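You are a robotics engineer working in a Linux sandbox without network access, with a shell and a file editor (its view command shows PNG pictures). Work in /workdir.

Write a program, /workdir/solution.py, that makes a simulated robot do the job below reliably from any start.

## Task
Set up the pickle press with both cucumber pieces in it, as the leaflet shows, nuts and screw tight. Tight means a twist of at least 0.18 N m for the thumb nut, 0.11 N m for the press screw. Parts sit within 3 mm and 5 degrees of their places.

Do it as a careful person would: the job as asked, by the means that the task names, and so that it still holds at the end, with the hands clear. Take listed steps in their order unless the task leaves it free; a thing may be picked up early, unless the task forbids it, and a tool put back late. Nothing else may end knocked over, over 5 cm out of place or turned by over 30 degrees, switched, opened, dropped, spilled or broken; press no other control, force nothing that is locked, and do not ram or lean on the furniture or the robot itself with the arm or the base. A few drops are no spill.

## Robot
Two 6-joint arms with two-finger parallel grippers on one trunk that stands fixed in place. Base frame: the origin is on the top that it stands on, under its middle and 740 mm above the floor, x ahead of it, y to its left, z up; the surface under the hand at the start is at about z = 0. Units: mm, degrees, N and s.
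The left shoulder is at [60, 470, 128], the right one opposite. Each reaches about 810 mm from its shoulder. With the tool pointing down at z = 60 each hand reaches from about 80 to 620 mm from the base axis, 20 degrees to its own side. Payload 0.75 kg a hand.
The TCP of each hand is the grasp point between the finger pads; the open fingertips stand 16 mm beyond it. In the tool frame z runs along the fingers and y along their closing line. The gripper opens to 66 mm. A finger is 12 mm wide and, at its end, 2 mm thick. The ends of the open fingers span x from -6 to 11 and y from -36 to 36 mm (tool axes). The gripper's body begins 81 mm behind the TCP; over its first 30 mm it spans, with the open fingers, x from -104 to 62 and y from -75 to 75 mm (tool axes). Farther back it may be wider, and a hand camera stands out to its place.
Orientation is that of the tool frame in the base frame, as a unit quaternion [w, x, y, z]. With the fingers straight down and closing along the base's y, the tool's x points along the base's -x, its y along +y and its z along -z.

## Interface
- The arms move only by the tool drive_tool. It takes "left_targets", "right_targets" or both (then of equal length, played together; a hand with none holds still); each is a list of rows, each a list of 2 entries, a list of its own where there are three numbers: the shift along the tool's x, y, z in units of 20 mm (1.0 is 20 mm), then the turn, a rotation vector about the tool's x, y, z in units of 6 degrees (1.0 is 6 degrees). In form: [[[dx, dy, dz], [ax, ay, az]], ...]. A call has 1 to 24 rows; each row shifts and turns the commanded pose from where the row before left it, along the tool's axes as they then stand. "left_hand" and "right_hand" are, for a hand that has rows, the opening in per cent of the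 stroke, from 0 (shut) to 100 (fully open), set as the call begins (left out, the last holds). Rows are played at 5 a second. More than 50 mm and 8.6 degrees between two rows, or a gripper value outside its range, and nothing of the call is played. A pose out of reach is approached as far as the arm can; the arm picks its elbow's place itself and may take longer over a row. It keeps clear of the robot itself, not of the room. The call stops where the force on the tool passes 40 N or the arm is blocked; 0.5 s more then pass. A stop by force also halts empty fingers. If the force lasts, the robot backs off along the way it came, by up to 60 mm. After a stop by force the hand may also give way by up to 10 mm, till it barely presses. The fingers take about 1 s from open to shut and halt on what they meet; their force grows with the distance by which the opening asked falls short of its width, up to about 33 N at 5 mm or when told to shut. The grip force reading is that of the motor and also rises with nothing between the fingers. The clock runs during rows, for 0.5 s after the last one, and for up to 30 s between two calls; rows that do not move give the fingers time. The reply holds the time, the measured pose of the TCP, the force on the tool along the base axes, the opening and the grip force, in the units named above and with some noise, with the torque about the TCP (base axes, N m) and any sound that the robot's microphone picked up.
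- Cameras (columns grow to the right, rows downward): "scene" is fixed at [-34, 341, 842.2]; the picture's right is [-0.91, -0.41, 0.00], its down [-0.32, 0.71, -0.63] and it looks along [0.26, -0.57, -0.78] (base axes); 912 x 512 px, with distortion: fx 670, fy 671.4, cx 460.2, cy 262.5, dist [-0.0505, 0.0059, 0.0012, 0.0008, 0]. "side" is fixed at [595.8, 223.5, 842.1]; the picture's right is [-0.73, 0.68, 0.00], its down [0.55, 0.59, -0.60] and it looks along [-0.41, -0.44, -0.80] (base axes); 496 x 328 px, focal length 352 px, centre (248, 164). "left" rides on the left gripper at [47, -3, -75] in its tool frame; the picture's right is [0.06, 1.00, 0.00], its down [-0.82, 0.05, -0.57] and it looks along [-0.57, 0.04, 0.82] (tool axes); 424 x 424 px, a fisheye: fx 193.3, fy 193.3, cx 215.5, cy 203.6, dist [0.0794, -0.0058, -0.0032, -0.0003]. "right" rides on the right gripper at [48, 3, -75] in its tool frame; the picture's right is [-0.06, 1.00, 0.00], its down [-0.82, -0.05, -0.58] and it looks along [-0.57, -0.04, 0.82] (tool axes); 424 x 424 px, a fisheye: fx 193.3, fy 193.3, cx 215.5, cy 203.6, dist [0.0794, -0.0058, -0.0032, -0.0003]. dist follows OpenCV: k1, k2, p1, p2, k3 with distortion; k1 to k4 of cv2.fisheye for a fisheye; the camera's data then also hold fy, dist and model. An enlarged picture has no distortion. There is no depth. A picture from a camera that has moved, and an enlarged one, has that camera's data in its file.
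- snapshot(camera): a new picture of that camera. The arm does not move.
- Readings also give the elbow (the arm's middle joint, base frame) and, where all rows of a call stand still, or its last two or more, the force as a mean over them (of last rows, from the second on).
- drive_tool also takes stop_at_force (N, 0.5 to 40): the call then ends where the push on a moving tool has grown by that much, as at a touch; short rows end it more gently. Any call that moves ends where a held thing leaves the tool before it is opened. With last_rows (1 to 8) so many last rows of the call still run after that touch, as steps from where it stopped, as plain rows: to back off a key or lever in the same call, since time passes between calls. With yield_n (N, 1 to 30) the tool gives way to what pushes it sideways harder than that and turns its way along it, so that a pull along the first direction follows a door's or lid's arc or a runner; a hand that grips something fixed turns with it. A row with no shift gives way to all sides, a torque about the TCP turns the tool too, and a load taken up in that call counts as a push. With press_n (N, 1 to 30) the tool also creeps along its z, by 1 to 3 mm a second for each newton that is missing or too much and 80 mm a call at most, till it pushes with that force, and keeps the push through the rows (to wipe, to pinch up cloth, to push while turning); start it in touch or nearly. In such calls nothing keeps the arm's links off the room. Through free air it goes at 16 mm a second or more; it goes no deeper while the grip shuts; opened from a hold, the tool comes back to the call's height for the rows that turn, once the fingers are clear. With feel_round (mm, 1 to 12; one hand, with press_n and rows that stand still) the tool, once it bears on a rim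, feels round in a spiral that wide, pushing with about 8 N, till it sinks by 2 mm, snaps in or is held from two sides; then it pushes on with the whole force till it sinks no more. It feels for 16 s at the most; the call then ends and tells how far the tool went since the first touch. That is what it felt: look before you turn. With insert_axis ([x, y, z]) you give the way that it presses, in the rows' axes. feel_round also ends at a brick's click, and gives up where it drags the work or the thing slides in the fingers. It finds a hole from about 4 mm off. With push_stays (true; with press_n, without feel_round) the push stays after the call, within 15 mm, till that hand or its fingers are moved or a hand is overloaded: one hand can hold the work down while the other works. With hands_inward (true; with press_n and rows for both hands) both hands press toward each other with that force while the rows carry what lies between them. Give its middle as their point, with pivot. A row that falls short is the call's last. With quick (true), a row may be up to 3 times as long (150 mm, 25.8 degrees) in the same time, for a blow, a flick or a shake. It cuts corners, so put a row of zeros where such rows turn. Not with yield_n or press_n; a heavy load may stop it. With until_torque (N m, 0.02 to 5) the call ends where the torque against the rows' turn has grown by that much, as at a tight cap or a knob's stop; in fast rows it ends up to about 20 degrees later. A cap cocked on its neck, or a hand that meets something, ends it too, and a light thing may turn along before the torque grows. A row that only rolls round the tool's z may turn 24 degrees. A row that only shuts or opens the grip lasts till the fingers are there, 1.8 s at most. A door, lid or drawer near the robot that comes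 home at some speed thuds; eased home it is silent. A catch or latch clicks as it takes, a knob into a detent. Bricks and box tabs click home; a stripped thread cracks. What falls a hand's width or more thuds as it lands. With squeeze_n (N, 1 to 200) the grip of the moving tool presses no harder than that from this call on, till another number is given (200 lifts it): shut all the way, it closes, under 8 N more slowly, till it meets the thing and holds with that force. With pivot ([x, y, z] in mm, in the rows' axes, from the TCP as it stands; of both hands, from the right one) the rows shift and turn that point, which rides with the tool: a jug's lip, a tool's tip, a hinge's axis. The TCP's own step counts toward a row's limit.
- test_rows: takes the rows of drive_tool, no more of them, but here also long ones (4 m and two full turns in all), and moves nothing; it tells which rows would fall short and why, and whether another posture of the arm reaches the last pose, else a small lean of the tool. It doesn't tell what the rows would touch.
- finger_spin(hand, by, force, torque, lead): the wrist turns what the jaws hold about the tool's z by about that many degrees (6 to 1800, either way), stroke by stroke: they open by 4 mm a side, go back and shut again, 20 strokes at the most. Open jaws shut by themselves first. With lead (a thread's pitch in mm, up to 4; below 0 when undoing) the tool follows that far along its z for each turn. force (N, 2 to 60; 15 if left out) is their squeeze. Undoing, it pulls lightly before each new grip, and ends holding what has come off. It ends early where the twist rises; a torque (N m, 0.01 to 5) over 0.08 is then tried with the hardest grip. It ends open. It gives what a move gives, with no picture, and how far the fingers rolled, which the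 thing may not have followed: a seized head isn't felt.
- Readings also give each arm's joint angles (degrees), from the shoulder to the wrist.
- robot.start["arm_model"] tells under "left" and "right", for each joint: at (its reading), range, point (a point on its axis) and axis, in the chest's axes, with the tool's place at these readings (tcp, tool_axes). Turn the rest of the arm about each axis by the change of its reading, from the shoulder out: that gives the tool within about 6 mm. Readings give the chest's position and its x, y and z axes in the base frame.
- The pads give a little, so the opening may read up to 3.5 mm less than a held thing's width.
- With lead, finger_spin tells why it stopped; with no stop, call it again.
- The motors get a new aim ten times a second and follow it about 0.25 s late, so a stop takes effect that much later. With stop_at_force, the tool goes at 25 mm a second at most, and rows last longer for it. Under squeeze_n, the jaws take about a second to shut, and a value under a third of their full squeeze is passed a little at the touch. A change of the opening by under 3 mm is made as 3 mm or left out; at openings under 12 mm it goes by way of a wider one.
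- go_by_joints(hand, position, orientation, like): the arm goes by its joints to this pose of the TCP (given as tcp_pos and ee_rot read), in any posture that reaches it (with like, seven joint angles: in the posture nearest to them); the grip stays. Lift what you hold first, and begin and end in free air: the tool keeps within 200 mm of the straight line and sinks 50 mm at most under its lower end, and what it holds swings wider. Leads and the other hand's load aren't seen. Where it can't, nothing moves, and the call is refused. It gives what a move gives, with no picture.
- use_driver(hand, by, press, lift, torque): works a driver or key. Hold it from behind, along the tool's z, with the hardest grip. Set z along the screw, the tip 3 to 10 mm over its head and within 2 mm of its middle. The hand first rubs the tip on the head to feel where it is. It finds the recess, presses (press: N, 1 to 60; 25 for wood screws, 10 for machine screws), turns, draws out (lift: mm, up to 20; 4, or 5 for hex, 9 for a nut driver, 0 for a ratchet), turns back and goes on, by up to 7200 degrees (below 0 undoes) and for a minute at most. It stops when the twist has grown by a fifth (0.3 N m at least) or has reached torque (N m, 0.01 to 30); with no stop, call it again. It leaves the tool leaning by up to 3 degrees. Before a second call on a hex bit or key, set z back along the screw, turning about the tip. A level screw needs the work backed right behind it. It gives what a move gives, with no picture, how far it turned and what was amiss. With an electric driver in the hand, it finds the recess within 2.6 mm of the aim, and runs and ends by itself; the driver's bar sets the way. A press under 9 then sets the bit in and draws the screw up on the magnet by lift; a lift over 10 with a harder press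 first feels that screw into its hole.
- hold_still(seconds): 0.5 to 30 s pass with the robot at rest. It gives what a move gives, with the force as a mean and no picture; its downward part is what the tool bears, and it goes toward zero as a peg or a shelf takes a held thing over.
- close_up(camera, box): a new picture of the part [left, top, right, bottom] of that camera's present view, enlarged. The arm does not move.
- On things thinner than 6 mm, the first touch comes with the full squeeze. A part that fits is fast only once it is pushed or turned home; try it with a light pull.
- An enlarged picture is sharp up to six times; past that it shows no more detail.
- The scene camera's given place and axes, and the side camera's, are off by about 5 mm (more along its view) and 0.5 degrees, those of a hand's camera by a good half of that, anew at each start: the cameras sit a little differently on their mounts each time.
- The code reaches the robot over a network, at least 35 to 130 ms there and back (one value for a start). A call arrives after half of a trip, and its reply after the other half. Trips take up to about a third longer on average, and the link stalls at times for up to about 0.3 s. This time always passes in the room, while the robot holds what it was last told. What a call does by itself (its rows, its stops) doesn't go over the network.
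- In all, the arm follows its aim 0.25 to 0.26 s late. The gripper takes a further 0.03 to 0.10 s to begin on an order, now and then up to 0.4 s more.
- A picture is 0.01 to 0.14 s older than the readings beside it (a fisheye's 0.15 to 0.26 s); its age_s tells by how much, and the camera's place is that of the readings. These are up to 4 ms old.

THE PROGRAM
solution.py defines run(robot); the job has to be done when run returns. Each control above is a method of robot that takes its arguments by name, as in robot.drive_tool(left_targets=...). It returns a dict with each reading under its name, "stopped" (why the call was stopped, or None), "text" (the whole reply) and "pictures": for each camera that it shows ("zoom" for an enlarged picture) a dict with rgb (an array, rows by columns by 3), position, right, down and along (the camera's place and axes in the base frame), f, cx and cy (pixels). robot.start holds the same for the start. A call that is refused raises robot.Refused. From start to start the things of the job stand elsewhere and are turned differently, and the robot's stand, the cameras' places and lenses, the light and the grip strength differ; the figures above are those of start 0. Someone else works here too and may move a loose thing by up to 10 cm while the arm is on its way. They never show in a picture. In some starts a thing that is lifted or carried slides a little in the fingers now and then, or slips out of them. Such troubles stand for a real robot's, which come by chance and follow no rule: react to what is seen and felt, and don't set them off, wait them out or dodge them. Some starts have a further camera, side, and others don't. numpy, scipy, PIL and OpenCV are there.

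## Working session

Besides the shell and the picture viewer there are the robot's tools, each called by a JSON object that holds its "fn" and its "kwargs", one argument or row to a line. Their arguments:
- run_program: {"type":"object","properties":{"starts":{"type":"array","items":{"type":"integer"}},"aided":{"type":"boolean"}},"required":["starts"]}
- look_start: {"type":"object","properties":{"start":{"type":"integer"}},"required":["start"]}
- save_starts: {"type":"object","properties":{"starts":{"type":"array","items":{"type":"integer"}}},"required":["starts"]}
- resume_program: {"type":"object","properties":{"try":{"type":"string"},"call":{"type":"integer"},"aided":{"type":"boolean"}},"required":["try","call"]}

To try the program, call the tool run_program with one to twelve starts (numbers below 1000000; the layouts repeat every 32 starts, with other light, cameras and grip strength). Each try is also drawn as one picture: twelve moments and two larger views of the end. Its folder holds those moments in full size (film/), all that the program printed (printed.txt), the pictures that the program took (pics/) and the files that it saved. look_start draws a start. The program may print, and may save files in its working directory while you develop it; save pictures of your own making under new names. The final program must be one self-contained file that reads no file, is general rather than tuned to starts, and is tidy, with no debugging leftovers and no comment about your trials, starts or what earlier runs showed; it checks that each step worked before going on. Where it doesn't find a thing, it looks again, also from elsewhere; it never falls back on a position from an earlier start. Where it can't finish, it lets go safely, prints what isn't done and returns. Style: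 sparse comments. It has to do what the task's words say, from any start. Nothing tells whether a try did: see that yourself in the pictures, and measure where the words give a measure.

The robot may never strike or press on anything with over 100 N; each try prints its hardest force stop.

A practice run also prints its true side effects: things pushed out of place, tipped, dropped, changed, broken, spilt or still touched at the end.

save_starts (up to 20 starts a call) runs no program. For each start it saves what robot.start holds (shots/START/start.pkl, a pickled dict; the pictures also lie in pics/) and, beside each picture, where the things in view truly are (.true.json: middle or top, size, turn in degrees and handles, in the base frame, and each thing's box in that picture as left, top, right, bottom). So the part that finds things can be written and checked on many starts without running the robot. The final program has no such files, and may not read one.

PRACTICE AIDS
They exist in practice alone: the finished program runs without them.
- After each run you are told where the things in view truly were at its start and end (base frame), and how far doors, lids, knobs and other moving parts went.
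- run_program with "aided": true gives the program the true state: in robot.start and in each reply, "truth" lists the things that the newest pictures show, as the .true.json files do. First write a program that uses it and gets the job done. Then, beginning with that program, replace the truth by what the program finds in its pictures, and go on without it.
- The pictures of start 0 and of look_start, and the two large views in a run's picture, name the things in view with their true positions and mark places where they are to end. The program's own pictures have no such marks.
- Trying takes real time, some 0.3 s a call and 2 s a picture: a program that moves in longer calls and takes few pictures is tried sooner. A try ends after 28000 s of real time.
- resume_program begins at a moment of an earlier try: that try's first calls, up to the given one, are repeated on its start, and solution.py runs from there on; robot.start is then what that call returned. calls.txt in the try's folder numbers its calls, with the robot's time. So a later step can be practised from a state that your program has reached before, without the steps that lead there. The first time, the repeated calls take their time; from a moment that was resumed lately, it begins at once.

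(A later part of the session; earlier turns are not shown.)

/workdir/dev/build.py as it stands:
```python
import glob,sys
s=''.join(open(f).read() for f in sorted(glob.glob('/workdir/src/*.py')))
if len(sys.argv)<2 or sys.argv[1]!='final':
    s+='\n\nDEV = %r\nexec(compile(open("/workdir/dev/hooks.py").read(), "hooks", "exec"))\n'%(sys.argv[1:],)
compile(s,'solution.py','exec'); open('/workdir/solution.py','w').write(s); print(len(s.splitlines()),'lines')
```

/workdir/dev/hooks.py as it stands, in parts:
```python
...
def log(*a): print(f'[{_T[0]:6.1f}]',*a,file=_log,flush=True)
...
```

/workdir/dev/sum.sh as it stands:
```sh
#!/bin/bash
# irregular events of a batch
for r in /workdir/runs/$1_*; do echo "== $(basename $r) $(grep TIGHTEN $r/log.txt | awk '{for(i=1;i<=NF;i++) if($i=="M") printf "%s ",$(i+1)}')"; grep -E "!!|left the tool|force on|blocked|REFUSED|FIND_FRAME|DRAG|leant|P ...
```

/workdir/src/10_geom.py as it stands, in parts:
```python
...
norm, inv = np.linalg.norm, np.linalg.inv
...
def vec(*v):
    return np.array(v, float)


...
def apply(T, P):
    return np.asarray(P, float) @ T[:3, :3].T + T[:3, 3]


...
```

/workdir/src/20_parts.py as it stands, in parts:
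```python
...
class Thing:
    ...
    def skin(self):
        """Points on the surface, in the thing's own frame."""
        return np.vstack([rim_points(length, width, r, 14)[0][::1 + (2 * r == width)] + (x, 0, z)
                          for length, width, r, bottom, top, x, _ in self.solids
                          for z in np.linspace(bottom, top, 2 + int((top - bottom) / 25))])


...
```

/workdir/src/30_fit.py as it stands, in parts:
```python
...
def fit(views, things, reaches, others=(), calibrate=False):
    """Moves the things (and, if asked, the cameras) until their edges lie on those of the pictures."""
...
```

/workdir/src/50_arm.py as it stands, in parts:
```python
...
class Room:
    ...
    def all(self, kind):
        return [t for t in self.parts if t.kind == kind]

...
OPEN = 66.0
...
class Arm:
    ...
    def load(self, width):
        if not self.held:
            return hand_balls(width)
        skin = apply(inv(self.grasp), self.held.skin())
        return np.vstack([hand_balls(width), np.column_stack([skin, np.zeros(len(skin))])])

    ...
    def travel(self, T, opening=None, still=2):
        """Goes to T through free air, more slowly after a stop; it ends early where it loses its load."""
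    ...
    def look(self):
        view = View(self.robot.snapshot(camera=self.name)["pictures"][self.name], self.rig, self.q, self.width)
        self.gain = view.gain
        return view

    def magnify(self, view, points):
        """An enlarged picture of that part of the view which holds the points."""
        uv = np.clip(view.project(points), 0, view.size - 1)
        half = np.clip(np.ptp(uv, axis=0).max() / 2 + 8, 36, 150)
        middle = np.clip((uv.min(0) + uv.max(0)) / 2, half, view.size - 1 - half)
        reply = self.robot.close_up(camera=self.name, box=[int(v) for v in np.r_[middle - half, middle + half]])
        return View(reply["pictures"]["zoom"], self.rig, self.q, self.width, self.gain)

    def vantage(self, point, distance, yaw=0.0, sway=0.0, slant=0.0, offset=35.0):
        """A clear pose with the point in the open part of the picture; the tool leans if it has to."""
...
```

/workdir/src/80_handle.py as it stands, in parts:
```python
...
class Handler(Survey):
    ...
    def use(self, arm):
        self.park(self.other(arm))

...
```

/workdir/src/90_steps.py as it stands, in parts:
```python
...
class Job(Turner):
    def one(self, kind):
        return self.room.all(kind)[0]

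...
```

{"fn": "run_program", "kwargs": {
  "starts": [100020,200021,300022,400023,500024,600025,700026,800027,900028,100029,200030,300031]
}}

```text
start 100020: the program ran to its end; ended at 1033 s after 620 calls; force stops 0; side effects: none; picture: runs/053_start100020/film.png
truly, at the start (base frame, mm): enamel dish middle [437.0, 248.0, 25.0], turned -13.0 degrees; cucumber piece middle [187.0, 299.0, 15.0], turned 11.0 degrees; cucumber piece middle [119.0, 61.0, 15.0], turned -92.0 degrees; drop lid middle [422.0, -343.0, 15.0], turned -3.0 degrees; yoke bar middle [277.0, -32.0, 8.0], turned -82.0 degrees; thumb nut middle [198.0, -341.0, 8.0], turned -155.0 degrees; thumb nut middle [151.0, -251.0, 8.0], turned 76.0 degrees; press screw middle [148.0, -46.0, 21.0], turned 166.0 degrees; press frame middle [395.0, -70.0, 62.0], turned -90.0 degrees; screw stand middle [300.0, -248.0, 11.0], turned -90.0 degrees; bamboo board middle [252.0, 168.0, 5.0], turned -52.0 degrees; leaflet middle [602.0, -59.0, 133.0], turned -89.0 degrees; new cartridge middle [335.0, 350.0, 38.0], turned 90.0 degrees
truly, at the end (base frame, mm): enamel dish middle [409.0, -66.0, 47.0], turned -101.0 degrees; cucumber piece middle [434.0, -64.0, 41.0], turned -101.0 degrees; cucumber piece middle [387.0, -58.0, 41.0], turned -99.0 degrees; drop lid middle [409.0, -65.0, 71.0], turned 82.0 degrees; yoke bar middle [408.0, -66.0, 100.0], turned -101.0 degrees; thumb nut middle [391.0, -154.0, 116.0], turned 135.0 degrees; thumb nut middle [425.0, 23.0, 116.0], turned 55.0 degrees; press screw middle [408.0, -66.0, 117.0], turned 137.0 degrees; lock knob middle [355.0, 520.0, 159.0], turned -90.0 degrees; filter housing middle [355.0, 520.0, 87.0], turned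 90.0 degrees; new cartridge middle [335.0, 350.0, 38.0], turned 90.0 degrees; stained cartridge middle [355.0, 520.0, 70.0], turned 90.0 degrees; screw stand middle [300.0, -248.0, 11.0], turned -90.0 degrees; bamboo board middle [252.0, 168.0, 5.0], turned -52.0 degrees; leaflet middle [614.0, 550.0, 133.0], turned -90.0 degrees; press frame middle [408.0, -66.0, 62.0], turned -101.0 degrees

start 200021: the program ran to its end; ended at 805 s after 480 calls; force stops 0; side effects: none; picture: runs/053_start200021/film.png
truly, at the start (base frame, mm): enamel dish middle [352.0, 137.0, 25.0], turned -89.0 degrees; cucumber piece middle [74.0, 211.0, 15.0], turned -80.0 degrees; cucumber piece middle [256.0, 180.0, 21.0], turned 88.0 degrees; drop lid middle [317.0, -396.0, 15.0], turned 78.0 degrees; yoke bar middle [135.0, -47.0, 8.0], turned 87.0 degrees; thumb nut middle [94.0, -290.0, 8.0], turned -1.0 degrees; thumb nut middle [231.0, -405.0, 8.0], turned 73.0 degrees; press screw middle [111.0, -203.0, 21.0], turned 172.0 degrees; bamboo board middle [226.0, 144.0, 5.0], turned -89.0 degrees; press frame middle [345.0, -70.0, 62.0], turned -90.0 degrees; leaflet middle [548.0, -14.0, 133.0], turned -84.0 degrees; screw stand middle [250.0, -248.0, 11.0], turned -90.0 degrees; new cartridge middle [285.0, 350.0, 38.0], turned 90.0 degrees; lock knob middle [305.0, 520.0, 159.0], turned -90.0 degrees; filter housing middle [305.0, 520.0, 87.0], turned 90.0 degrees; stained cartridge middle [305.0, 520.0, 70.0], turned 90.0 degrees
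truly, at the end (base frame, mm): enamel dish middle [349.0, -61.0, 47.0], turned -91.0 degrees; cucumber piece middle [326.0, -62.0, 41.0], turned 90.0 degrees; cucumber piece middle [371.0, -60.0, 41.0], turned 89.0 degrees; drop lid middle [349.0, -61.0, 71.0], turned 89.0 degrees; yoke bar middle [349.0, -61.0, 100.0], turned 89.0 degrees; thumb nut middle [351.0, 28.0, 116.0], turned 36.0 degrees; thumb nut middle [348.0, -152.0, 116.0], turned 63.0 degrees; press screw middle [349.0, -61.0, 117.0], turned 178.0 degrees; lock knob middle [305.0, 520.0, 159.0], turned -90.0 degrees; filter housing middle [305.0, 520.0, 87.0], turned 90.0 degrees; new cartridge middle [285.0, 350.0, 38.0], turned 90.0 degrees; stained cartridge middle [305.0, 520.0, 70.0], turned 90.0 degrees; screw stand middle [250.0, -248.0, 11.0], turned -90.0 degrees; leaflet middle [563.0, 550.0, 133.0], turned -90.0 degrees; bamboo board middle [225.0, 144.0, 5.0], turned -89.0 degrees; steel tray middle [285.0, 710.0, 14.0], turned -90.0 degrees

start 300022: the program ran to its end; ended at 812 s after 484 calls; force stops 0; side effects: none; picture: runs/053_start300022/film.png
truly, at the start (base frame, mm): enamel dish middle [416.0, 164.0, 25.0], turned 85.0 degrees; cucumber piece middle [144.0, 121.0, 15.0], turned -66.0 degrees; cucumber piece middle [243.0, -49.0, 15.0], turned -50.0 degrees; drop lid middle [282.0, -460.0, 15.0], turned 91.0 degrees; yoke bar middle [246.0, -317.0, 8.0], turned 180.0 degrees; thumb nut middle [447.0, -326.0, 8.0], turned -62.0 degrees; thumb nut middle [190.0, -244.0, 8.0], turned -156.0 degrees; press screw middle [403.0, -243.0, 21.0], turned 73.0 degrees; press frame middle [395.0, -70.0, 62.0], turned -90.0 degrees; bamboo board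 middle [275.0, 145.0, 5.0], turned -90.0 degrees; screw stand middle [300.0, -248.0, 11.0], turned -90.0 degrees; leaflet middle [592.0, -160.0, 133.0], turned -91.0 degrees; new cartridge middle [335.0, 350.0, 38.0], turned 90.0 degrees
truly, at the end (base frame, mm): enamel dish middle [395.0, -69.0, 47.0], turned 91.0 degrees; cucumber piece middle [371.0, -71.0, 41.0], turned -89.0 degrees; cucumber piece middle [418.0, -66.0, 41.0], turned -89.0 degrees; drop lid middle [395.0, -70.0, 71.0], turned 91.0 degrees; yoke bar middle [395.0, -70.0, 100.0], turned -89.0 degrees; thumb nut middle [394.0, 20.0, 116.0], turned -77.0 degrees; thumb nut middle [397.0, -160.0, 116.0], turned 134.0 degrees; press screw middle [395.0, -70.0, 117.0], turned 134.0 degrees; lock knob middle [355.0, 520.0, 159.0], turned -90.0 degrees; filter housing middle [355.0, 520.0, 87.0], turned 90.0 degrees; new cartridge middle [335.0, 350.0, 38.0], turned 90.0 degrees; stained cartridge middle [355.0, 520.0, 70.0], turned 90.0 degrees; screw stand middle [300.0, -248.0, 11.0], turned -90.0 degrees; bamboo board middle [275.0, 145.0, 5.0], turned -90.0 degrees; leaflet middle [614.0, 550.0, 133.0], turned -90.0 degrees; leaflet middle [592.0, -160.0, 133.0], turned -91.0 degrees

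start 400023: the program ran to its end; ended at 839 s after 488 calls; force stops 0; side effects: none; picture: runs/053_start400023/film.png
truly, at the start (base frame, mm): enamel dish middle [471.0, 177.0, 25.0], turned -86.0 degrees; cucumber piece middle [176.0, -42.0, 15.0], turned 143.0 degrees; cucumber piece middle [406.0, 170.0, 15.0], turned -80.0 degrees; drop lid middle [479.0, -443.0, 15.0], turned 155.0 degrees; yoke bar middle [272.0, -141.0, 8.0], turned -88.0 degrees; thumb nut middle [129.0, -353.0, 8.0], turned -141.0 degrees; thumb nut middle [147.0, -116.0, 8.0], turned 163.0 degrees; press screw middle [387.0, -306.0, 21.0], turned 171.0 degrees; new cartridge middle [335.0, 300.0, 38.0], turned 90.0 degrees; press frame middle [395.0, -120.0, 62.0], turned -90.0 degrees; bamboo board middle [321.0, 137.0, 5.0], turned -82.0 degrees; screw stand middle [300.0, -298.0, 11.0], turned -90.0 degrees; leaflet middle [614.0, -120.0, 133.0], turned -90.0 degrees; lock knob middle [355.0, 470.0, 159.0], turned -90.0 degrees; sealing collar middle [355.0, 470.0, 116.0], turned -90.0 degrees; filter housing middle [355.0, 470.0, 87.0], turned 90.0 degrees
truly, at the end (base frame, mm): enamel dish middle [386.0, -122.0, 47.0], turned -91.0 degrees; cucumber piece middle [411.0, -119.0, 41.0], turned 90.0 degrees; cucumber piece middle [365.0, -119.0, 41.0], turned -91.0 degrees; drop lid middle [387.0, -122.0, 71.0], turned -91.0 degrees; yoke bar middle [387.0, -122.0, 100.0], turned -91.0 degrees; thumb nut middle [388.0, -32.0, 116.0], turned 167.0 degrees; thumb nut middle [386.0, -212.0, 116.0], turned 110.0 degrees; press screw middle [387.0, -122.0, 117.0], turned -155.0 degrees; lock knob middle [355.0, 470.0, 159.0], turned -90.0 degrees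; filter housing middle [355.0, 470.0, 87.0], turned 90.0 degrees; stained cartridge middle [355.0, 470.0, 70.0], turned 90.0 degrees; new cartridge middle [335.0, 300.0, 38.0], turned 90.0 degrees; screw stand middle [300.0, -298.0, 11.0], turned -90.0 degrees; bamboo board middle [321.0, 137.0, 5.0], turned -82.0 degrees; leaflet middle [614.0, 500.0, 133.0], turned -90.0 degrees; press frame middle [387.0, -122.0, 62.0], turned -91.0 degrees

start 500024: the program ran to its end; ended at 817 s after 480 calls; force stops 0; side effects: none; picture: runs/053_start500024/film.png
truly, at the start (base frame, mm): enamel dish middle [470.0, 185.0, 25.0], turned 2.0 degrees; cucumber piece middle [154.0, 39.0, 15.0], turned 114.0 degrees; cucumber piece middle [443.0, 51.0, 15.0], turned -28.0 degrees; drop lid middle [433.0, -372.0, 15.0], turned 123.0 degrees; yoke bar middle [272.0, -104.0, 8.0], turned -91.0 degrees; thumb nut middle [143.0, -237.0, 8.0], turned -111.0 degrees; thumb nut middle [218.0, -379.0, 8.0], turned -35.0 degrees; press screw middle [146.0, -113.0, 21.0], turned -1.0 degrees; bamboo board middle [275.0, 95.0, 5.0], turned -90.0 degrees; new cartridge middle [335.0, 300.0, 38.0], turned 90.0 degrees; screw stand middle [300.0, -298.0, 11.0], turned -90.0 degrees; press frame middle [395.0, -120.0, 62.0], turned -90.0 degrees; leaflet middle [614.0, -120.0, 133.0], turned -90.0 degrees; lock knob middle [355.0, 470.0, 159.0], turned -90.0 degrees; sealing collar middle [355.0, 470.0, 116.0], turned -90.0 degrees; filter housing middle [355.0, 470.0, 87.0], turned 90.0 degrees
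truly, at the end (base frame, mm): enamel dish middle [388.0, -119.0, 47.0], turned -87.0 degrees; cucumber piece middle [364.0, -120.0, 41.0], turned 93.0 degrees; cucumber piece middle [411.0, -113.0, 41.0], turned -87.0 degrees; drop lid middle [388.0, -120.0, 71.0], turned 93.0 degrees; yoke bar middle [389.0, -121.0, 100.0], turned -87.0 degrees; thumb nut middle [394.0, -210.0, 116.0], turned -169.0 degrees; thumb nut middle [385.0, -30.0, 116.0], turned -54.0 degrees; press screw middle [389.0, -121.0, 117.0], turned 63.0 degrees; lock knob middle [355.0, 470.0, 159.0], turned -90.0 degrees; filter housing middle [355.0, 470.0, 87.0], turned 90.0 degrees; stained cartridge middle [355.0, 470.0, 70.0], turned 90.0 degrees; new cartridge middle [335.0, 300.0, 38.0], turned 90.0 degrees; screw stand middle [300.0, -298.0, 11.0], turned -90.0 degrees; leaflet middle [614.0, 500.0, 133.0], turned -90.0 degrees; press frame middle [389.0, -120.0, 62.0], turned -87.0 degrees; bamboo board middle [275.0, 95.0, 5.0], turned -90.0 degrees

start 600025: the program ran to its end; ended at 760 s after 430 calls; force stops 0; side effects: none; picture: runs/053_start600025/film.png
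truly, at the start (base frame, mm): enamel dish middle [354.0, 156.0, 25.0], turned 80.0 degrees; cucumber piece middle [108.0, 209.0, 15.0], turned -46.0 degrees; cucumber piece middle [223.0, 80.0, 21.0], turned -87.0 degrees; drop lid middle [374.0, -272.0, 15.0], turned -65.0 degrees; yoke bar middle [140.0, -90.0, 8.0], turned 55.0 degrees; thumb nut middle [100.0, -242.0, 8.0], turned 68.0 degrees; thumb nut middle [349.0, -390.0, 8.0], turned 30.0 degrees; press screw middle [168.0, -323.0, 21.0], turned -66.0 degrees; bamboo board middle [192.0, 78.0, 5.0], turned -87.0 degrees; press frame middle [345.0, -70.0, 62.0], turned -90.0 degrees; screw stand middle [250.0, -248.0, 11.0], turned -90.0 degrees; new cartridge middle [285.0, 350.0, 38.0], turned 90.0 degrees; leaflet middle [571.0, -91.0, 133.0], turned -90.0 degrees; lock knob middle [305.0, 520.0, 159.0], turned -90.0 degrees; filter housing middle [305.0, 520.0, 87.0], turned 90.0 degrees
truly, at the end (base frame, mm): enamel dish middle [344.0, -67.0, 47.0], turned 90.0 degrees; cucumber piece middle [368.0, -62.0, 41.0], turned -90.0 degrees; cucumber piece middle [320.0, -64.0, 41.0], turned -90.0 degrees; drop lid middle [344.0, -67.0, 71.0], turned -90.0 degrees; yoke bar middle [345.0, -67.0, 100.0], turned 90.0 degrees; thumb nut middle [344.0, -157.0, 116.0], turned 18.0 degrees; thumb nut middle [343.0, 23.0, 116.0], turned 62.0 degrees; press screw middle [345.0, -67.0, 117.0], turned -177.0 degrees; lock knob middle [305.0, 520.0, 159.0], turned -90.0 degrees; filter housing middle [305.0, 520.0, 87.0], turned 90.0 degrees; new cartridge middle [285.0, 350.0, 38.0], turned 90.0 degrees; stained cartridge middle [305.0, 520.0, 70.0], turned 90.0 degrees; screw stand middle [250.0, -248.0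, 11.0], turned -90.0 degrees; leaflet middle [563.0, 550.0, 133.0], turned -90.0 degrees; press frame middle [344.0, -67.0, 62.0], turned -90.0 degrees; steel tray middle [285.0, 710.0, 14.0], turned -90.0 degrees

start 700026: the program ran to its end; ended at 926 s after 577 calls; force stops 0; side effects: none; picture: runs/053_start700026/film.png
truly, at the start (base frame, mm): enamel dish middle [425.0, 135.0, 25.0], turned -141.0 degrees; cucumber piece middle [195.0, 208.0, 15.0], turned 148.0 degrees; cucumber piece middle [171.0, -54.0, 21.0], turned -114.0 degrees; drop lid middle [178.0, -330.0, 15.0], turned 5.0 degrees; yoke bar middle [283.0, -125.0, 8.0], turned 94.0 degrees; thumb nut middle [171.0, -187.0, 8.0], turned 167.0 degrees; thumb nut middle [371.0, -364.0, 8.0], turned 142.0 degrees; press screw middle [389.0, -481.0, 21.0], turned 105.0 degrees; screw stand middle [300.0, -298.0, 11.0], turned -90.0 degrees; bamboo board middle [156.0, -14.0, 5.0], turned -114.0 degrees; press frame middle [395.0, -120.0, 62.0], turned -90.0 degrees; new cartridge middle [335.0, 300.0, 38.0], turned 90.0 degrees; leaflet middle [614.0, -120.0, 133.0], turned -90.0 degrees
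truly, at the end (base frame, mm): enamel dish middle [385.0, -119.0, 47.0], turned 89.0 degrees; cucumber piece middle [409.0, -116.0, 41.0], turned -91.0 degrees; cucumber piece middle [360.0, -118.0, 41.0], turned -91.0 degrees; drop lid middle [385.0, -119.0, 71.0], turned 89.0 degrees; yoke bar middle [384.0, -119.0, 100.0], turned 89.0 degrees; thumb nut middle [383.0, -209.0, 116.0], turned 125.0 degrees; thumb nut middle [385.0, -29.0, 116.0], turned 176.0 degrees; press screw middle [384.0, -119.0, 117.0], turned -51.0 degrees; lock knob middle [355.0, 470.0, 159.0], turned -90.0 degrees; filter housing middle [355.0, 470.0, 87.0], turned 90.0 degrees; stained cartridge middle [355.0, 470.0, 70.0], turned 90.0 degrees; new cartridge middle [335.0, 300.0, 38.0], turned 90.0 degrees; screw stand middle [300.0, -298.0, 11.0], turned -90.0 degrees; leaflet middle [614.0, 500.0, 133.0], turned -90.0 degrees; press frame middle [384.0, -119.0, 62.0], turned -91.0 degrees

start 800027: the program ran to its end; ended at 827 s after 503 calls; force stops 0; side effects: none; picture: runs/053_start800027/film.png
truly, at the start (base frame, mm): enamel dish middle [356.0, 135.0, 25.0], turned 78.0 degrees; cucumber piece middle [193.0, 54.0, 21.0], turned 92.0 degrees; cucumber piece middle [139.0, 109.0, 15.0], turned 75.0 degrees; drop lid middle [417.0, -415.0, 15.0], turned 131.0 degrees; yoke bar middle [202.0, -126.0, 8.0], turned -87.0 degrees; thumb nut middle [105.0, -328.0, 8.0], turned 104.0 degrees; thumb nut middle [133.0, -222.0, 8.0], turned 110.0 degrees; press screw middle [120.0, -3.0, 21.0], turned -19.0 degrees; press frame middle [345.0, -120.0, 62.0], turned -90.0 degrees; screw stand middle [250.0, -298.0, 11.0], turned -90.0 degrees;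 leaflet middle [560.0, -99.0, 133.0], turned -93.0 degrees; bamboo board middle [225.0, 95.0, 5.0], turned -90.0 degrees; new cartridge middle [285.0, 300.0, 38.0], turned 90.0 degrees; lock knob middle [305.0, 470.0, 159.0], turned -90.0 degrees; sealing collar middle [305.0, 470.0, 116.0], turned -90.0 degrees; filter housing middle [305.0, 470.0, 87.0], turned 90.0 degrees
truly, at the end (base frame, mm): enamel dish middle [335.0, -119.0, 47.0], turned 88.0 degrees; cucumber piece middle [311.0, -120.0, 41.0], turned -93.0 degrees; cucumber piece middle [359.0, -121.0, 41.0], turned 88.0 degrees; drop lid middle [333.0, -119.0, 71.0], turned -92.0 degrees; yoke bar middle [335.0, -118.0, 100.0], turned -92.0 degrees; thumb nut middle [338.0, -28.0, 116.0], turned 92.0 degrees; thumb nut middle [333.0, -208.0, 116.0], turned 49.0 degrees; press screw middle [335.0, -118.0, 117.0], turned -66.0 degrees; lock knob middle [305.0, 470.0, 159.0], turned -90.0 degrees; filter housing middle [305.0, 470.0, 87.0], turned 90.0 degrees; stained cartridge middle [305.0, 470.0, 70.0], turned 90.0 degrees; new cartridge middle [285.0, 300.0, 38.0], turned 90.0 degrees; screw stand middle [250.0, -298.0, 11.0], turned -90.0 degrees; leaflet middle [564.0, 500.0, 133.0], turned -90.0 degrees; press frame middle [336.0, -118.0, 62.0], turned -92.0 degrees; steel tray middle [285.0, 660.0, 14.0], turned -90.0 degrees

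start 900028: the program ran to its end; ended at 742 s after 422 calls; force stops 0; side effects: none; picture: runs/053_start900028/film.png
truly, at the start (base frame, mm): enamel dish middle [371.0, 115.0, 25.0], turned -1.0 degrees; cucumber piece middle [94.0, 202.0, 15.0], turned 37.0 degrees; cucumber piece middle [321.0, 231.0, 15.0], turned 151.0 degrees; drop lid middle [39.0, -233.0, 15.0], turned -7.0 degrees; yoke bar middle [117.0, -29.0, 8.0], turned -97.0 degrees; thumb nut middle [456.0, -357.0, 8.0], turned -65.0 degrees; thumb nut middle [187.0, -110.0, 8.0], turned 108.0 degrees; press screw middle [355.0, -265.0, 21.0], turned -41.0 degrees; bamboo board middle [225.0, 145.0, 5.0], turned -90.0 degrees; press frame middle [345.0, -70.0, 62.0], turned -90.0 degrees; new cartridge middle [285.0, 350.0, 38.0], turned 90.0 degrees; screw stand middle [250.0, -248.0, 11.0], turned -90.0 degrees; leaflet middle [568.0, -72.0, 133.0], turned -91.0 degrees; lock knob middle [305.0, 520.0, 159.0], turned -90.0 degrees; sealing collar middle [305.0, 520.0, 116.0], turned -90.0 degrees; filter housing middle [305.0, 520.0, 87.0], turned 90.0 degrees
truly, at the end (base frame, mm): enamel dish middle [344.0, -66.0, 47.0], turned 90.0 degrees; cucumber piece middle [324.0, -66.0, 41.0], turned -89.0 degrees; cucumber piece middle [369.0, -64.0, 41.0], turned 90.0 degrees; drop lid middle [345.0, -66.0, 71.0], turned -90.0 degrees; yoke bar middle [346.0, -67.0, 100.0], turned -90.0 degrees; thumb nut middle [345.0, 24.0, 116.0], turned -62.0 degrees; thumb nut middle [346.0, -156.0, 116.0], turned 83.0 degrees; press screw middle [346.0, -67.0, 117.0], turned -151.0 degrees; lock knob middle [305.0, 520.0, 159.0], turned -90.0 degrees; filter housing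 middle [305.0, 520.0, 87.0], turned 90.0 degrees; stained cartridge middle [305.0, 520.0, 70.0], turned 90.0 degrees; new cartridge middle [285.0, 350.0, 38.0], turned 90.0 degrees; screw stand middle [250.0, -248.0, 11.0], turned -90.0 degrees; leaflet middle [564.0, 550.0, 133.0], turned -90.0 degrees; bamboo board middle [225.0, 145.0, 5.0], turned -90.0 degrees; press frame middle [345.0, -66.0, 62.0], turned -90.0 degrees

start 100029: the program ran to its end; ended at 747 s after 465 calls; force stops 0; side effects: none; picture: runs/053_start100029/film.png
truly, at the start (base frame, mm): enamel dish middle [425.0, 71.0, 25.0], turned 172.0 degrees; cucumber piece middle [277.0, 60.0, 21.0], turned 87.0 degrees; cucumber piece middle [149.0, 128.0, 15.0], turned -14.0 degrees; drop lid middle [441.0, -316.0, 15.0], turned -71.0 degrees; yoke bar middle [221.0, -89.0, 8.0], turned -91.0 degrees; thumb nut middle [185.0, -306.0, 8.0], turned -162.0 degrees; thumb nut middle [245.0, -486.0, 8.0], turned -89.0 degrees; press screw middle [365.0, -452.0, 21.0], turned -79.0 degrees; bamboo board middle [276.0, 102.0, 5.0], turned -88.0 degrees; press frame middle [395.0, -120.0, 62.0], turned -90.0 degrees; new cartridge middle [335.0, 300.0, 38.0], turned 90.0 degrees; screw stand middle [300.0, -298.0, 11.0], turned -90.0 degrees; leaflet middle [614.0, -120.0, 133.0], turned -90.0 degrees; lock knob middle [355.0, 470.0, 159.0], turned -90.0 degrees; sealing collar middle [355.0, 470.0, 116.0], turned -90.0 degrees; filter housing middle [355.0, 470.0, 87.0], turned 90.0 degrees
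truly, at the end (base frame, mm): enamel dish middle [389.0, -118.0, 47.0], turned -91.0 degrees; cucumber piece middle [366.0, -117.0, 41.0], turned 88.0 degrees; cucumber piece middle [412.0, -120.0, 41.0], turned -91.0 degrees; drop lid middle [389.0, -117.0, 71.0], turned -92.0 degrees; yoke bar middle [389.0, -118.0, 100.0], turned -91.0 degrees; thumb nut middle [391.0, -28.0, 116.0], turned -170.0 degrees; thumb nut middle [387.0, -208.0, 116.0], turned -51.0 degrees; press screw middle [389.0, -118.0, 117.0], turned -167.0 degrees; lock knob middle [355.0, 470.0, 159.0], turned -90.0 degrees; filter housing middle [355.0, 470.0, 87.0], turned 90.0 degrees; new cartridge middle [335.0, 300.0, 38.0], turned 90.0 degrees; screw stand middle [300.0, -298.0, 11.0], turned -90.0 degrees; leaflet middle [614.0, 500.0, 133.0], turned -90.0 degrees; press frame middle [389.0, -118.0, 62.0], turned -91.0 degrees; bamboo board middle [276.0, 102.0, 5.0], turned -88.0 degrees

start 200030: the program ran to its end; ended at 754 s after 458 calls; force stops 0; side effects: none; picture: runs/053_start200030/film.png
truly, at the start (base frame, mm): enamel dish middle [423.0, 137.0, 25.0], turned -84.0 degrees; cucumber piece middle [157.0, 26.0, 15.0], turned -131.0 degrees; cucumber piece middle [120.0, 166.0, 15.0], turned -14.0 degrees; drop lid middle [516.0, -350.0, 15.0], turned -101.0 degrees; yoke bar middle [168.0, -110.0, 8.0], turned -162.0 degrees; thumb nut middle [265.0, -496.0, 8.0], turned -72.0 degrees; thumb nut middle [274.0, -391.0, 8.0], turned 52.0 degrees; press screw middle [390.0, -410.0, 21.0], turned -74.0 degrees; bamboo board middle [275.0, 95.0, 5.0], turned -90.0 degrees; press frame middle [395.0, -120.0, 62.0], turned -90.0 degrees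; leaflet middle [595.0, -43.0, 133.0], turned -92.0 degrees; new cartridge middle [335.0, 300.0, 38.0], turned 90.0 degrees; screw stand middle [300.0, -298.0, 11.0], turned -90.0 degrees; lock knob middle [355.0, 470.0, 159.0], turned -90.0 degrees; sealing collar middle [355.0, 470.0, 116.0], turned -90.0 degrees; filter housing middle [355.0, 470.0, 87.0], turned 90.0 degrees
truly, at the end (base frame, mm): enamel dish middle [378.0, -116.0, 47.0], turned -94.0 degrees; cucumber piece middle [354.0, -114.0, 41.0], turned -94.0 degrees; cucumber piece middle [402.0, -116.0, 41.0], turned -94.0 degrees; drop lid middle [376.0, -115.0, 71.0], turned -94.0 degrees; yoke bar middle [379.0, -116.0, 100.0], turned -94.0 degrees; thumb nut middle [385.0, -27.0, 116.0], turned -38.0 degrees; thumb nut middle [372.0, -206.0, 116.0], turned 47.0 degrees; press screw middle [379.0, -116.0, 117.0], turned -56.0 degrees; lock knob middle [355.0, 470.0, 159.0], turned -90.0 degrees; filter housing middle [355.0, 470.0, 87.0], turned 90.0 degrees; stained cartridge middle [355.0, 470.0, 70.0], turned 90.0 degrees; new cartridge middle [335.0, 300.0, 38.0], turned 90.0 degrees; screw stand middle [300.0, -298.0, 11.0], turned -90.0 degrees; leaflet middle [614.0, 500.0, 133.0], turned -90.0 degrees; press frame middle [379.0, -116.0, 62.0], turned -94.0 degrees; steel tray middle [335.0, 660.0, 14.0], turned -90.0 degrees

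start 300031: the program ran to its end; ended at 800 s after 470 calls; force stops 0; side effects: none; picture: runs/053_start300031/film.png
truly, at the start (base frame, mm): enamel dish middle [444.0, 149.0, 25.0], turned -85.0 degrees; cucumber piece middle [264.0, 93.0, 21.0], turned -91.0 degrees; cucumber piece middle [219.0, -137.0, 15.0], turned 112.0 degrees; drop lid middle [154.0, -318.0, 15.0], turned -79.0 degrees; yoke bar middle [97.0, -35.0, 8.0], turned -89.0 degrees; thumb nut middle [314.0, -408.0, 8.0], turned -14.0 degrees; thumb nut middle [381.0, -525.0, 8.0], turned 115.0 degrees; press screw middle [433.0, -416.0, 21.0], turned -39.0 degrees; bamboo board middle [295.0, 92.0, 5.0], turned -91.0 degrees; press frame middle [395.0, -120.0, 62.0], turned -90.0 degrees; screw stand middle [300.0, -298.0, 11.0], turned -90.0 degrees; new cartridge middle [335.0, 300.0, 38.0], turned 90.0 degrees; leaflet middle [583.0, -162.0, 133.0], turned -90.0 degrees
truly, at the end (base frame, mm): enamel dish middle [393.0, -121.0, 47.0], turned -89.0 degrees; cucumber piece middle [374.0, -126.0, 41.0], turned -90.0 degrees; cucumber piece middle [415.0, -118.0, 41.0], turned 90.0 degrees; drop lid middle [395.0, -122.0, 71.0], turned -89.0 degrees; yoke bar middle [392.0, -120.0, 100.0], turned -89.0 degrees; thumb nut middle [393.0, -211.0, 116.0], turned 28.0 degrees; thumb nut middle [391.0, -31.0, 116.0], turned 153.0 degrees; press screw middle [392.0, -120.0, 117.0], turned -163.0 degrees; lock knob middle [355.0, 470.0, 159.0], turned -90.0 degrees; filter housing middle [355.0, 470.0, 87.0], turned 90.0 degrees; stained cartridge middle [355.0, 470.0, 70.0], turned 90.0 degrees; new cartridge middle [335.0, 300.0, 38.0], turned 90.0 degrees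; screw stand middle [300.0, -298.0, 11.0], turned -90.0 degrees; leaflet middle [614.0, 500.0, 133.0], turned -90.0 degrees; steel tray middle [335.0, 660.0, 14.0], turned -90.0 degrees; press frame middle [392.0, -121.0, 62.0], turned -89.0 degrees
```

```bash
cd /workdir; bash dev/sum.sh 053; cat dev/lidtrace.py; timeout 550 python3 dev/lidtrace.py 053_start200030 053_start300031 053_start800027
```

```text
== 053_start100020 0.31 0.41 0.49 
[ 241.6] STOPPED drive_tool stopped in row 5 (right hand): the held thing left the tool; the commanded pose is now the measured on
[ 247.3]   spot #137 True lid [ 421.42 -341.15    0.1 ] h5.5 t0.0 s1.00/228
[ 345.4] STOPPED drive_tool stopped in row 4 (right hand): the held thing left the tool; the commanded pose is now the measured on
[ 351.0]   spot #210 True nut [ 208.46 -338.95   -0.  ] h-5.1 t0.0 s0.97/78
[ 563.7]   FIND_FRAME #341 frame [398.7  -73.37  -0.7 ] h89.7 t0.2 s0.93/125
[ 648.2]   FIND_FRAME #394 frame [424.4  -52.75  -0.67] h79.1 t0.2 s0.72/121
[ 661.0] STOPPED drive_tool stopped in row 3 (left hand): the held thing left the tool; the commanded pose is now the measured one
[ 756.6]   spot #462 True screw [169.98 -52.61  20.63] h-13.0 t89.7 s0.58/116
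[ 756.6] !! pick Retry  1439
[ 789.9]   FIND_FRAME #477 frame [424.17 -51.68  -0.85] h78.9 t0.4 s0.95/131
[ 837.0]   FIND_FRAME #503 frame [423.52 -51.49  -0.55] h78.8 t0.4 s0.98/130
[ 886.2]   spot #525 True screw [298.78  -0.38  21.2 ] h60.2 t90.5 s0.81/70
[ 886.2] !! pick Retry  1439
== 053_start100029 0.32 0.35 0.41 
[ 631.1]   FIND_FRAME #389 frame [ 383.17 -122.7    -1.78] h88.5 t0.3 s0.94/145
== 053_start200021 0.33 0.32 0.51 
[ 680.4]   FIND_FRAME #401 frame [351.71 -56.11  -1.13] h89.8 t0.1 s0.86/160
== 053_start200030 0.37 0.39 0.37 
[ 196.0]   FIND_FRAME #100 frame [ 389.76 -120.23    0.32] h89.8 t0.1 s0.95/228
[ 665.6]   FIND_FRAME #403 frame [ 373.03 -117.06    0.07] h85.5 t0.3 s0.99/187
== 053_start300022 0.35 0.39 0.54 
[ 605.4] STOPPED drive_tool stopped in row 2 (left hand): the held thing left the tool; the commanded pose is now the measured one
== 053_start300031 0.35 0.33 0.37 
[ 676.4]   FIND_FRAME #394 frame [ 399.18 -116.4    -1.25] h91.0 t0.6 s0.95/144
== 053_start400023 0.36 0.36 0.54 
[ 694.8]   spot #400 True screw [ 384.64 -351.75   20.96] h58.9 t90.7 s0.84/108
[ 694.8] !! pick Retry  1439
[ 721.1]   FIND_FRAME #414 frame [ 389.38 -119.65   -1.22] h90.0 t0.5 s0.92/143
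== 053_start500024 0.36 0.37 0.6 
[ 199.0]   FIND_FRAME #99 frame [ 398.04 -124.33   -1.01] h90.0 t0.3 s0.83/171
[ 674.3] STOPPED drive_tool stopped in row 4 (right hand): the held thing left the tool; the commanded pose is now the measured on
[ 682.8]   spot #396 True screw [172.81 -51.75  20.99] h134.1 t68.5 s0.95/118
== 053_start600025 0.38 0.35 0.43 
[ 635.6]   FIND_FRAME #357 frame [348.42 -64.55  -0.21] h90.5 t0.3 s0.82/159
== 053_start700026 0.34 0.11 0.41 0.32 
[ 213.1]   spot #100 True cucumber [204.01 212.2   13.1 ] h177.6 t89.0 s1.00/204
[ 213.1] !! pick Retry  1439
== 053_start800027 0.35 0.35 0.44 
[ 117.1]   spot #51 True dish [383.74 220.99  -0.28] h79.1 t0.1 s0.82/922
[ 117.1] !! pick Retry  1439
[ 206.6] STOPPED drive_tool stopped in row 8 (right hand): the held thing left the tool; the commanded pose is now the measured on
[ 211.9]   spot #109 True cucumber [225.25  66.55  15.67] h91.7 t93.8 s0.84/172
[ 265.3] STOPPED drive_tool stopped in row 7 (right hand): the held thing left the tool; the commanded pose is now the measured on
[ 271.2]   spot #148 True lid [ 416.12 -407.15    0.16] h112.7 t0.0 s1.00/224
== 053_start900028 0.32 0.33 0.53 
[ 201.1] !! pick Retry  1459
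[ 618.2]   FIND_FRAME #344 frame [347.28 -66.68   0.29] h90.1 t0.2 s0.89/154
import sys,re,os; sys.path.insert(0,'/workdir/dev')
from core import *
for run in sys.argv[1:]:
    L=open(f'/workdir/runs/{run}/log.txt').read().splitlines()
    arms,V=views_of(run); room,A=job_of(run,'fit_yoke'); F0=room.frame.T
    n0=int([l for l in L if 'checkpoint load_cuc' in l][0].split()[-1]); n1=int([l for l in L if 'checkpoint lay_lid' in l][0].split()[-1]); out=[]
    for l in L:
        g=re.search(r'\[ *([\d.]+)\] +refit #(\d+) True frame \[([^\]]*)\] h(\S+) t\S+ s([\d.]+)',l)
        if g and int(g[2])>=n1-2 and float(g[5])>0.75:
            n=int(g[2]); F=flat(*map(float,g[3].split()),float(g[4])); ch=F@inv(F0)
            vs=[v for v in V if v.n in(n-1,n) and not v.zoom][-1:]
            P={k:Thing(k,ch@room.all(k)[0].T,vec(4,4,1,.3,.3,2)) for k in('frame','dish','lid','yoke')}
            oth=[P[k] for k in P if k!='yoke' or n>n1+15]
            P['lid'].T=P['dish'].T@shift(z=34)
            fit(vs,[P['frame'],P['dish'],P['lid']],(4,3,2,1.5,1.1),oth)
            if P['lid'].seen>25 and P['dish'].seen>25: out.append(f"{float(g[1]):.0f}: dish {apply(inv(P['frame'].T),P['dish'].p)[:2].round(1)} lid {apply(inv(P['dish'].T),P['lid'].p).round(1)} {P['lid'].support:.2f}")
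    print(run,*out,sep='\n  ')
053_start200030
  272: dish [0.7 1.8] lid [ 0.6  0.1 33.9] 0.96
  287: dish [-0.   0.6] lid [ 0.1  0.5 33.9] 0.32
  305: dish [0. 1.] lid [ 0.8 -0.  35.3] 0.99
  497: dish [0.3 0.4] lid [-0.1  1.8 35.3] 0.90
  615: dish [0.1 0.8] lid [-0.1  1.4 35.2] 0.88
  666: dish [-0.3 -0.1] lid [ 1.4  2.3 33.9] 0.75
  749: dish [-0. -0.] lid [ 1.8  3.  34.7] 0.64
053_start300031
  283: dish [-0. -0.] lid [-0.2 -2.3 34.1] 0.99
  322: dish [ 0.6 -0.5] lid [-1.4 -2.1 35.5] 0.60
  476: dish [1.5 1.3] lid [-3.2 -4.  33.7] 0.81
  517: dish [ 0.8 -0.8] lid [-1.7  0.8 33.7] 0.66
  644: dish [ 0.4 -0.8] lid [-1.   1.2 34.4] 0.73
  796: dish [ 0.1 -0.1] lid [-0.6 -2.5 34.2] 0.62
053_start800027
  324: dish [-0.8  0.7] lid [-1.  -0.  33.3] 0.30
  336: dish [-1.2  0.7] lid [ 0.3 -0.2 34.4] 1.00
  374: dish [0.4 2. ] lid [-2.1 -0.8 34.5] 0.96
  496: dish [0.6 1.9] lid [-1.6 -0.2 33.9] 0.97
  552: dish [-0.7  0.9] lid [ 0.2  0.5 33.6] 1.00
  659: dish [-0.7  1. ] lid [-0.6  1.9 35.1] 0.86
  822: dish [-1.   0.9] lid [ 0.6  2.2 35.5] 0.81
```

```bash
cd /workdir; f=$(ls shots/*/pics/*scene*.true.json | head -1); python3 -c "
import json,sys
d=json.load(open('$f')); print(json.dumps(d)[:1500])"; ls runs/053_start200030
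```

```text
{"time_s": 0.0, "things": [{"name": "enamel dish", "centre": [412.0, 57.0, 25.0], "size": [130.0, 85.0, 50.0], "yaw": 92.0, "tilt": 0, "foot_top_z": [0.0, 50.0], "box": [192, 327, 259, 439]}, {"name": "cucumber piece", "centre": [198.0, -188.0, 15.0], "size": [100.0, 30.0, 30.0], "yaw": -81.0, "tilt": 0, "foot_top_z": [0.0, 30.0], "box": [445, 276, 481, 340]}, {"name": "cucumber piece", "centre": [219.0, -11.0, 21.0], "size": [100.0, 30.0, 30.0], "yaw": -105.0, "tilt": 0, "foot_top_z": [6.0, 36.0], "box": [361, 364, 427, 431]}, {"name": "drop lid", "centre": [370.0, -448.0, 15.0], "size": [118.0, 73.0, 30.0], "yaw": 161.0, "tilt": 0, "foot_top_z": [0.0, 30.0], "box": [401, 146, 471, 197]}, {"name": "yoke bar", "centre": [269.0, -195.0, 8.0], "size": [216.0, 34.0, 16.0], "yaw": -83.0, "tilt": 0, "foot_top_z": [0.0, 16.0], "box": [388, 234, 455, 353]}, {"name": "thumb nut", "centre": [164.0, -303.0, 8.0], "size": [28.0, 27.0, 16.0], "yaw": -12.0, "tilt": 0, "foot_top_z": [0.0, 16.0], "box": [503, 254, 522, 272]}, {"name": "thumb nut", "centre": [147.0, -366.0, 8.0], "size": [28.0, 27.0, 16.0], "yaw": 79.0, "tilt": 0, "foot_top_z": [0.0, 16.0], "box": [527, 231, 545, 248]}, {"name": "press screw", "centre": [388.0, -335.0, 21.0], "size": [42.0, 42.0, 60.0], "yaw": -5.0, "tilt": 90, "foot_top_z": [0.0, 42.0], "box": [382, 193, 418, 220]}, {"name": "bamboo board", "centre": [189.0, -3.0, 5.0], "size": [100.0, 112.0, 9.0], "yaw": -105.0, "tilt": 0, "foot_top_z": [0.0, 9.0], "box": 
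calls.txt
ck_fit_yoke.pkl
ck_lay_lid.pkl
ck_load_cucumbers.pkl
ck_seat_dish.pkl
ck_survey.pkl
ck_tighten_nuts.pkl
ck_tighten_screw.pkl
film
film.png
friction.txt
log.txt
pics
printed.txt
rigs.pkl
solution.py
tape.pkl
```

```bash
cd /workdir; awk -F'[][]' '$2+0>255 && $2+0<292' runs/053_start300031/log.txt | cut -c1-175; echo; awk -F'[][]' '$2+0>610 && $2+0<760' runs/053_start200030/log.txt | cut -c1-175
```

```text
[ 258.0]   refit #137 True lid [420.39 -96.32  96.78] h90.6 t0.9 s0.91/159
[ 258.0]   inspect #137 w 28.3 off [-0.34  0.11 -1.39  0.38  0.8   0.49] lid [420.39 -96.32  96.78] h90.6 t0.9 s0.91/159
[ 258.0]   refit #138 True frame [ 402.28 -114.8     1.69] h90.3 t0.6 s0.97/150
[ 258.0]   refit #138 True dish [ 403.11 -114.49   23.46] h90.3 t0.5 s0.98/118
[ 265.9]   settle [-1.1  -0.84 -0.7 ] -> [ 0.39  0.47  1.18  0.37 -0.41  0.14] 4 True
[ 267.5]   sink True [0.83 0.82 2.37] F [-4.3 -5.  -0.7]
[ 271.3]   sink True [-0.94 -0.5  -1.15] F [-1.5 -3.   3.7]
[ 271.3]   lower #146 [ 0.94  0.5   0.15  0.16 -0.1  -0.11] F [-1.5 -3.   3.7]
[ 278.6]   settle [-0.94 -0.5   0.  ] -> [-0.75 -0.49  0.53  0.02  0.05  0.03] 6 False
[ 283.3]   refit #157 True frame [ 401.91 -114.41    1.13] h90.3 t0.4 s0.84/151
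[ 283.3]   refit #157 True dish [ 401.98 -114.51   22.8 ] h90.6 t0.6 s0.96/92
[ 283.3]   refit #157 True lid [ 404.04 -114.38   56.8 ] h90.6 t0.6 s0.96/215
[ 283.3]   check #157 [ 2.15 -0.19  0.    0.06 -0.18 -0.06]
[ 284.6] == checkpoint lay_lid call 158
[ 284.6] PLAN yoke [101.82 -31.95  -0.36] right final=True cost 8.7 lean 0 G [-45.   0.  19.] goal [ 401.06 -113.64   92.85] tilt 0>0
[ 289.2]   refit #161 True yoke [103.41 -30.41  -1.  ] h91.5 t0.3 s0.92/337

[ 610.5]   TIGHTEN #366 True q5 2 M 0.39 lag 1.45 w 27.0
[ 615.2]   refit #371 True frame [ 372.57 -116.9     0.06] h85.3 t0.2 s0.87/109
[ 615.2]   refit #371 True nut [379.86 -26.97 107.75] h40.3 t0.2 s0.93/74
[ 615.2]   check #371 [ 0.36  0.35  0.76  0.   -0.01  0.  ]
[ 616.2] == checkpoint tighten_nuts call 372
[ 616.2] PLAN screw [ 377.54 -390.63   20.3 ] right final=True cost 11.0 lean 34 G [ 6.14 -2.24  6.87] goal [ 372.35 -116.29  154.15] tilt 90>0
[ 621.8]   refit #375 True screw [ 380.01 -387.9    19.37] h106.8 t85.1 s0.67/99
[ 626.4]   picked #378 w 39.5 off [-1.04 -0.06 -1.2   0.31 -0.07 -0.17]
[ 635.2]   refit #383 True screw [ 375.98 -118.71  174.24] h162.0 t1.4 s0.87/81
[ 635.2]   inspect #383 w 39.5 off [-1.33 -0.53 -1.47  0.45  0.08 -0.8 ] screw [ 375.98 -118.71  174.24] h162.0 t1.4 s0.87/81
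[ 635.2]   refit #383 True frame [ 373.71 -116.45   -0.05] h86.0 t0.3 s0.72/29
[ 635.2]   refit #383 True yoke [ 373.79 -115.53   91.15] h85.7 t0.3 s0.67/68
[ 639.8]   refit #386 True screw [ 377.76 -122.94  171.24] h101.9 t5.5 s0.87/79
[ 644.0]   witness #387 off [ 2.17 -0.91 -4.26 -0.28  4.61  0.7 ] screw [ 377.66 -122.94  170.34] h101.2 t5.5 s0.87/79
[ 652.6]   settle [0.11 0.98 0.28] -> [ 0.45  0.94  2.52  0.21  0.33 -0.19] 6 False
[ 655.5]   sink True [-1.4   0.52 -1.96] F [ 2.7 -1.6  8. ]
[ 655.5]   lower #396 [ 1.77 -0.16  0.46 -0.41  0.41 -0.15] F [ 2.7 -1.6  8. ]
[ 660.7]   refit #401 True frame [ 373.97 -114.76   -0.51] h85.9 t0.2 s0.67/24
[ 660.7]   refit #401 True yoke [ 373.72 -114.64   91.06] h85.9 t0.3 s0.65/57
[ 665.6]   refit #403 True frame [ 373.03 -117.06    0.07] h85.5 t0.3 s0.99/187
[ 665.6]   FIND_FRAME #403 frame [ 373.03 -117.06    0.07] h85.5 t0.3 s0.99/187
[ 665.6]   refit #403 True screw [ 374.52 -117.75  154.83] h134.5 t0.3 s0.84/113
[ 665.6]   check #403 [ 1.85 -1.31  0.21 -0.08 -0.   -0.  ]
[ 674.4]   refit #406 True screw [ 374.18 -115.79  154.44] h135.7 t0.0 s0.79/22
[ 680.2]   settle [2.6  0.39 4.32] -> [-0.37 -0.74 -0.04  0.36 -0.31 -0.19] 2 True
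[ 681.6]   refit #412 True screw [ 374.94 -115.49  154.11] h-175.1 t0.0 s0.69/22
[ 688.8]   stroke False [ 373.54 -116.2   159.26] q5 161 M 0.04 w 41.2 F [-4.3 -3.3  2. ]
[ 692.8]   refit #417 True screw [ 374.   -114.91  150.18] h-137.6 t0.0 s0.84/27
[ 699.2]   stroke False [ 374.03 -115.83  152.86] q5 162 M 0.05 w 40.3 F [-1.5 -1.1  5.1]
[ 701.5]   settle [-1.92  0.5   4.1 ] -> [ 0.72  1.04  0.77  0.37 -0.45  0.2 ] 1 True
[ 705.5]   refit #424 True screw [ 374.76 -114.79  146.64] h48.2 t0.0 s0.77/24
[ 711.5]   stroke False [ 373.53 -116.52  152.  ] q5 161 M 0.05 w 40.3 F [-5.  -3.3  5.1]
[ 715.5]   refit #429 True screw [ 374.73 -115.16  143.09] h-46.5 t0.0 s0.60/18
[ 716.8]   settle [-0.38  2.67  3.18] -> [ 0.48  1.04 -1.04  0.19 -0.25 -0.06] 1 True
[ 722.5]   stroke False [ 373.61 -117.03  150.41] q5 161 M 0.04 w 40.9 F [-5.7 -4.9  3.1]
[ 726.5]   refit #435 True screw [ 374.76 -114.92  139.41] h139.5 t0.0 s0.81/25
[ 733.2] STOPPED drive_tool stopped in row 13 (right hand): the torque grew by the amount asked; the commanded pose is now the measured one
[ 733.2]   stroke True [ 374.23 -115.15  148.14] q5 -20 M -0.23 w 41.2 F [2.6 4.  7.6]
[ 736.5]   refit #442 True screw [ 372.7  -116.62  137.87] h-22.1 t0.0 s0.71/22
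[ 744.4]   TIGHTEN #451 True q5 10 M 0.37 lag 1.68 w 40.3
[ 749.1]   refit #456 True frame [ 373.   -116.81    0.16] h85.6 t0.2 s0.98/153
[ 749.1]   refit #456 False yoke [ 372.92 -116.16   92.24] h85.5 t0.3 s0.65/57
[ 749.1]   refit #456 True screw [ 375.41 -114.81  132.93] h96.1 t0.2 s0.83/43
[ 749.1]   check #456 [ 2.63  1.06 -5.02 -0.05  0.38 49.52]
[ 750.3] == checkpoint tighten_screw call 457
[ 753.6] wall 944
```

```bash
cd /workdir; grep checkpoint runs/053_start200030/log.txt runs/053_start800027/log.txt; cat > dev/x.py <<'E'
# does the lid creep by itself?
dish, lid, frame = job.one("dish"), job.one("lid"), job.room.frame
arm = job.arms[0]
job.use(arm)
arm.travel(arm.vantage(frame.p + (0, 0, 60), 130), OPEN, still=4)
def measure():
    wide = arm.look(); close = arm.magnify(wide, apply(dish.T, dish.skin()))
    P = [Thing(t.kind, t.T, vec(4, 4, .5, .3, .3, 2)) for t in (frame, dish, lid)]
    fit([wide, close], P, (5, 3, 2, 1.5, 1.1), P + job.room.all("yoke"))
    log("M dish", apply(inv(P[0].T), P[1].p), "lid", apply(inv(P[1].T), P[2].p), [(round(t.support, 2), t.seen) for t in P])
for i in range(10):
    measure()
    robot.hold_still(seconds=30)
E
python3 dev/build.py x 053_start200030 fit_yoke
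```

```text
runs/053_start200030/log.txt:[ 109.5] == checkpoint survey call 48
runs/053_start200030/log.txt:[ 145.1] == checkpoint seat_dish call 72
runs/053_start200030/log.txt:[ 234.2] == checkpoint load_cucumbers call 125
runs/053_start200030/log.txt:[ 273.1] == checkpoint lay_lid call 154
runs/053_start200030/log.txt:[ 305.9] == checkpoint fit_yoke call 179
runs/053_start200030/log.txt:[ 616.2] == checkpoint tighten_nuts call 372
runs/053_start200030/log.txt:[ 750.3] == checkpoint tighten_screw call 457
runs/053_start800027/log.txt:[ 110.6] == checkpoint survey call 48
runs/053_start800027/log.txt:[ 146.1] == checkpoint seat_dish call 73
runs/053_start800027/log.txt:[ 246.0] == checkpoint load_cucumbers call 133
runs/053_start800027/log.txt:[ 310.8] == checkpoint lay_lid call 177
runs/053_start800027/log.txt:[ 337.5] == checkpoint fit_yoke call 197
runs/053_start800027/log.txt:[ 660.3] == checkpoint tighten_nuts call 405
runs/053_start800027/log.txt:[ 823.6] == checkpoint tighten_screw call 502
1956 lines
```

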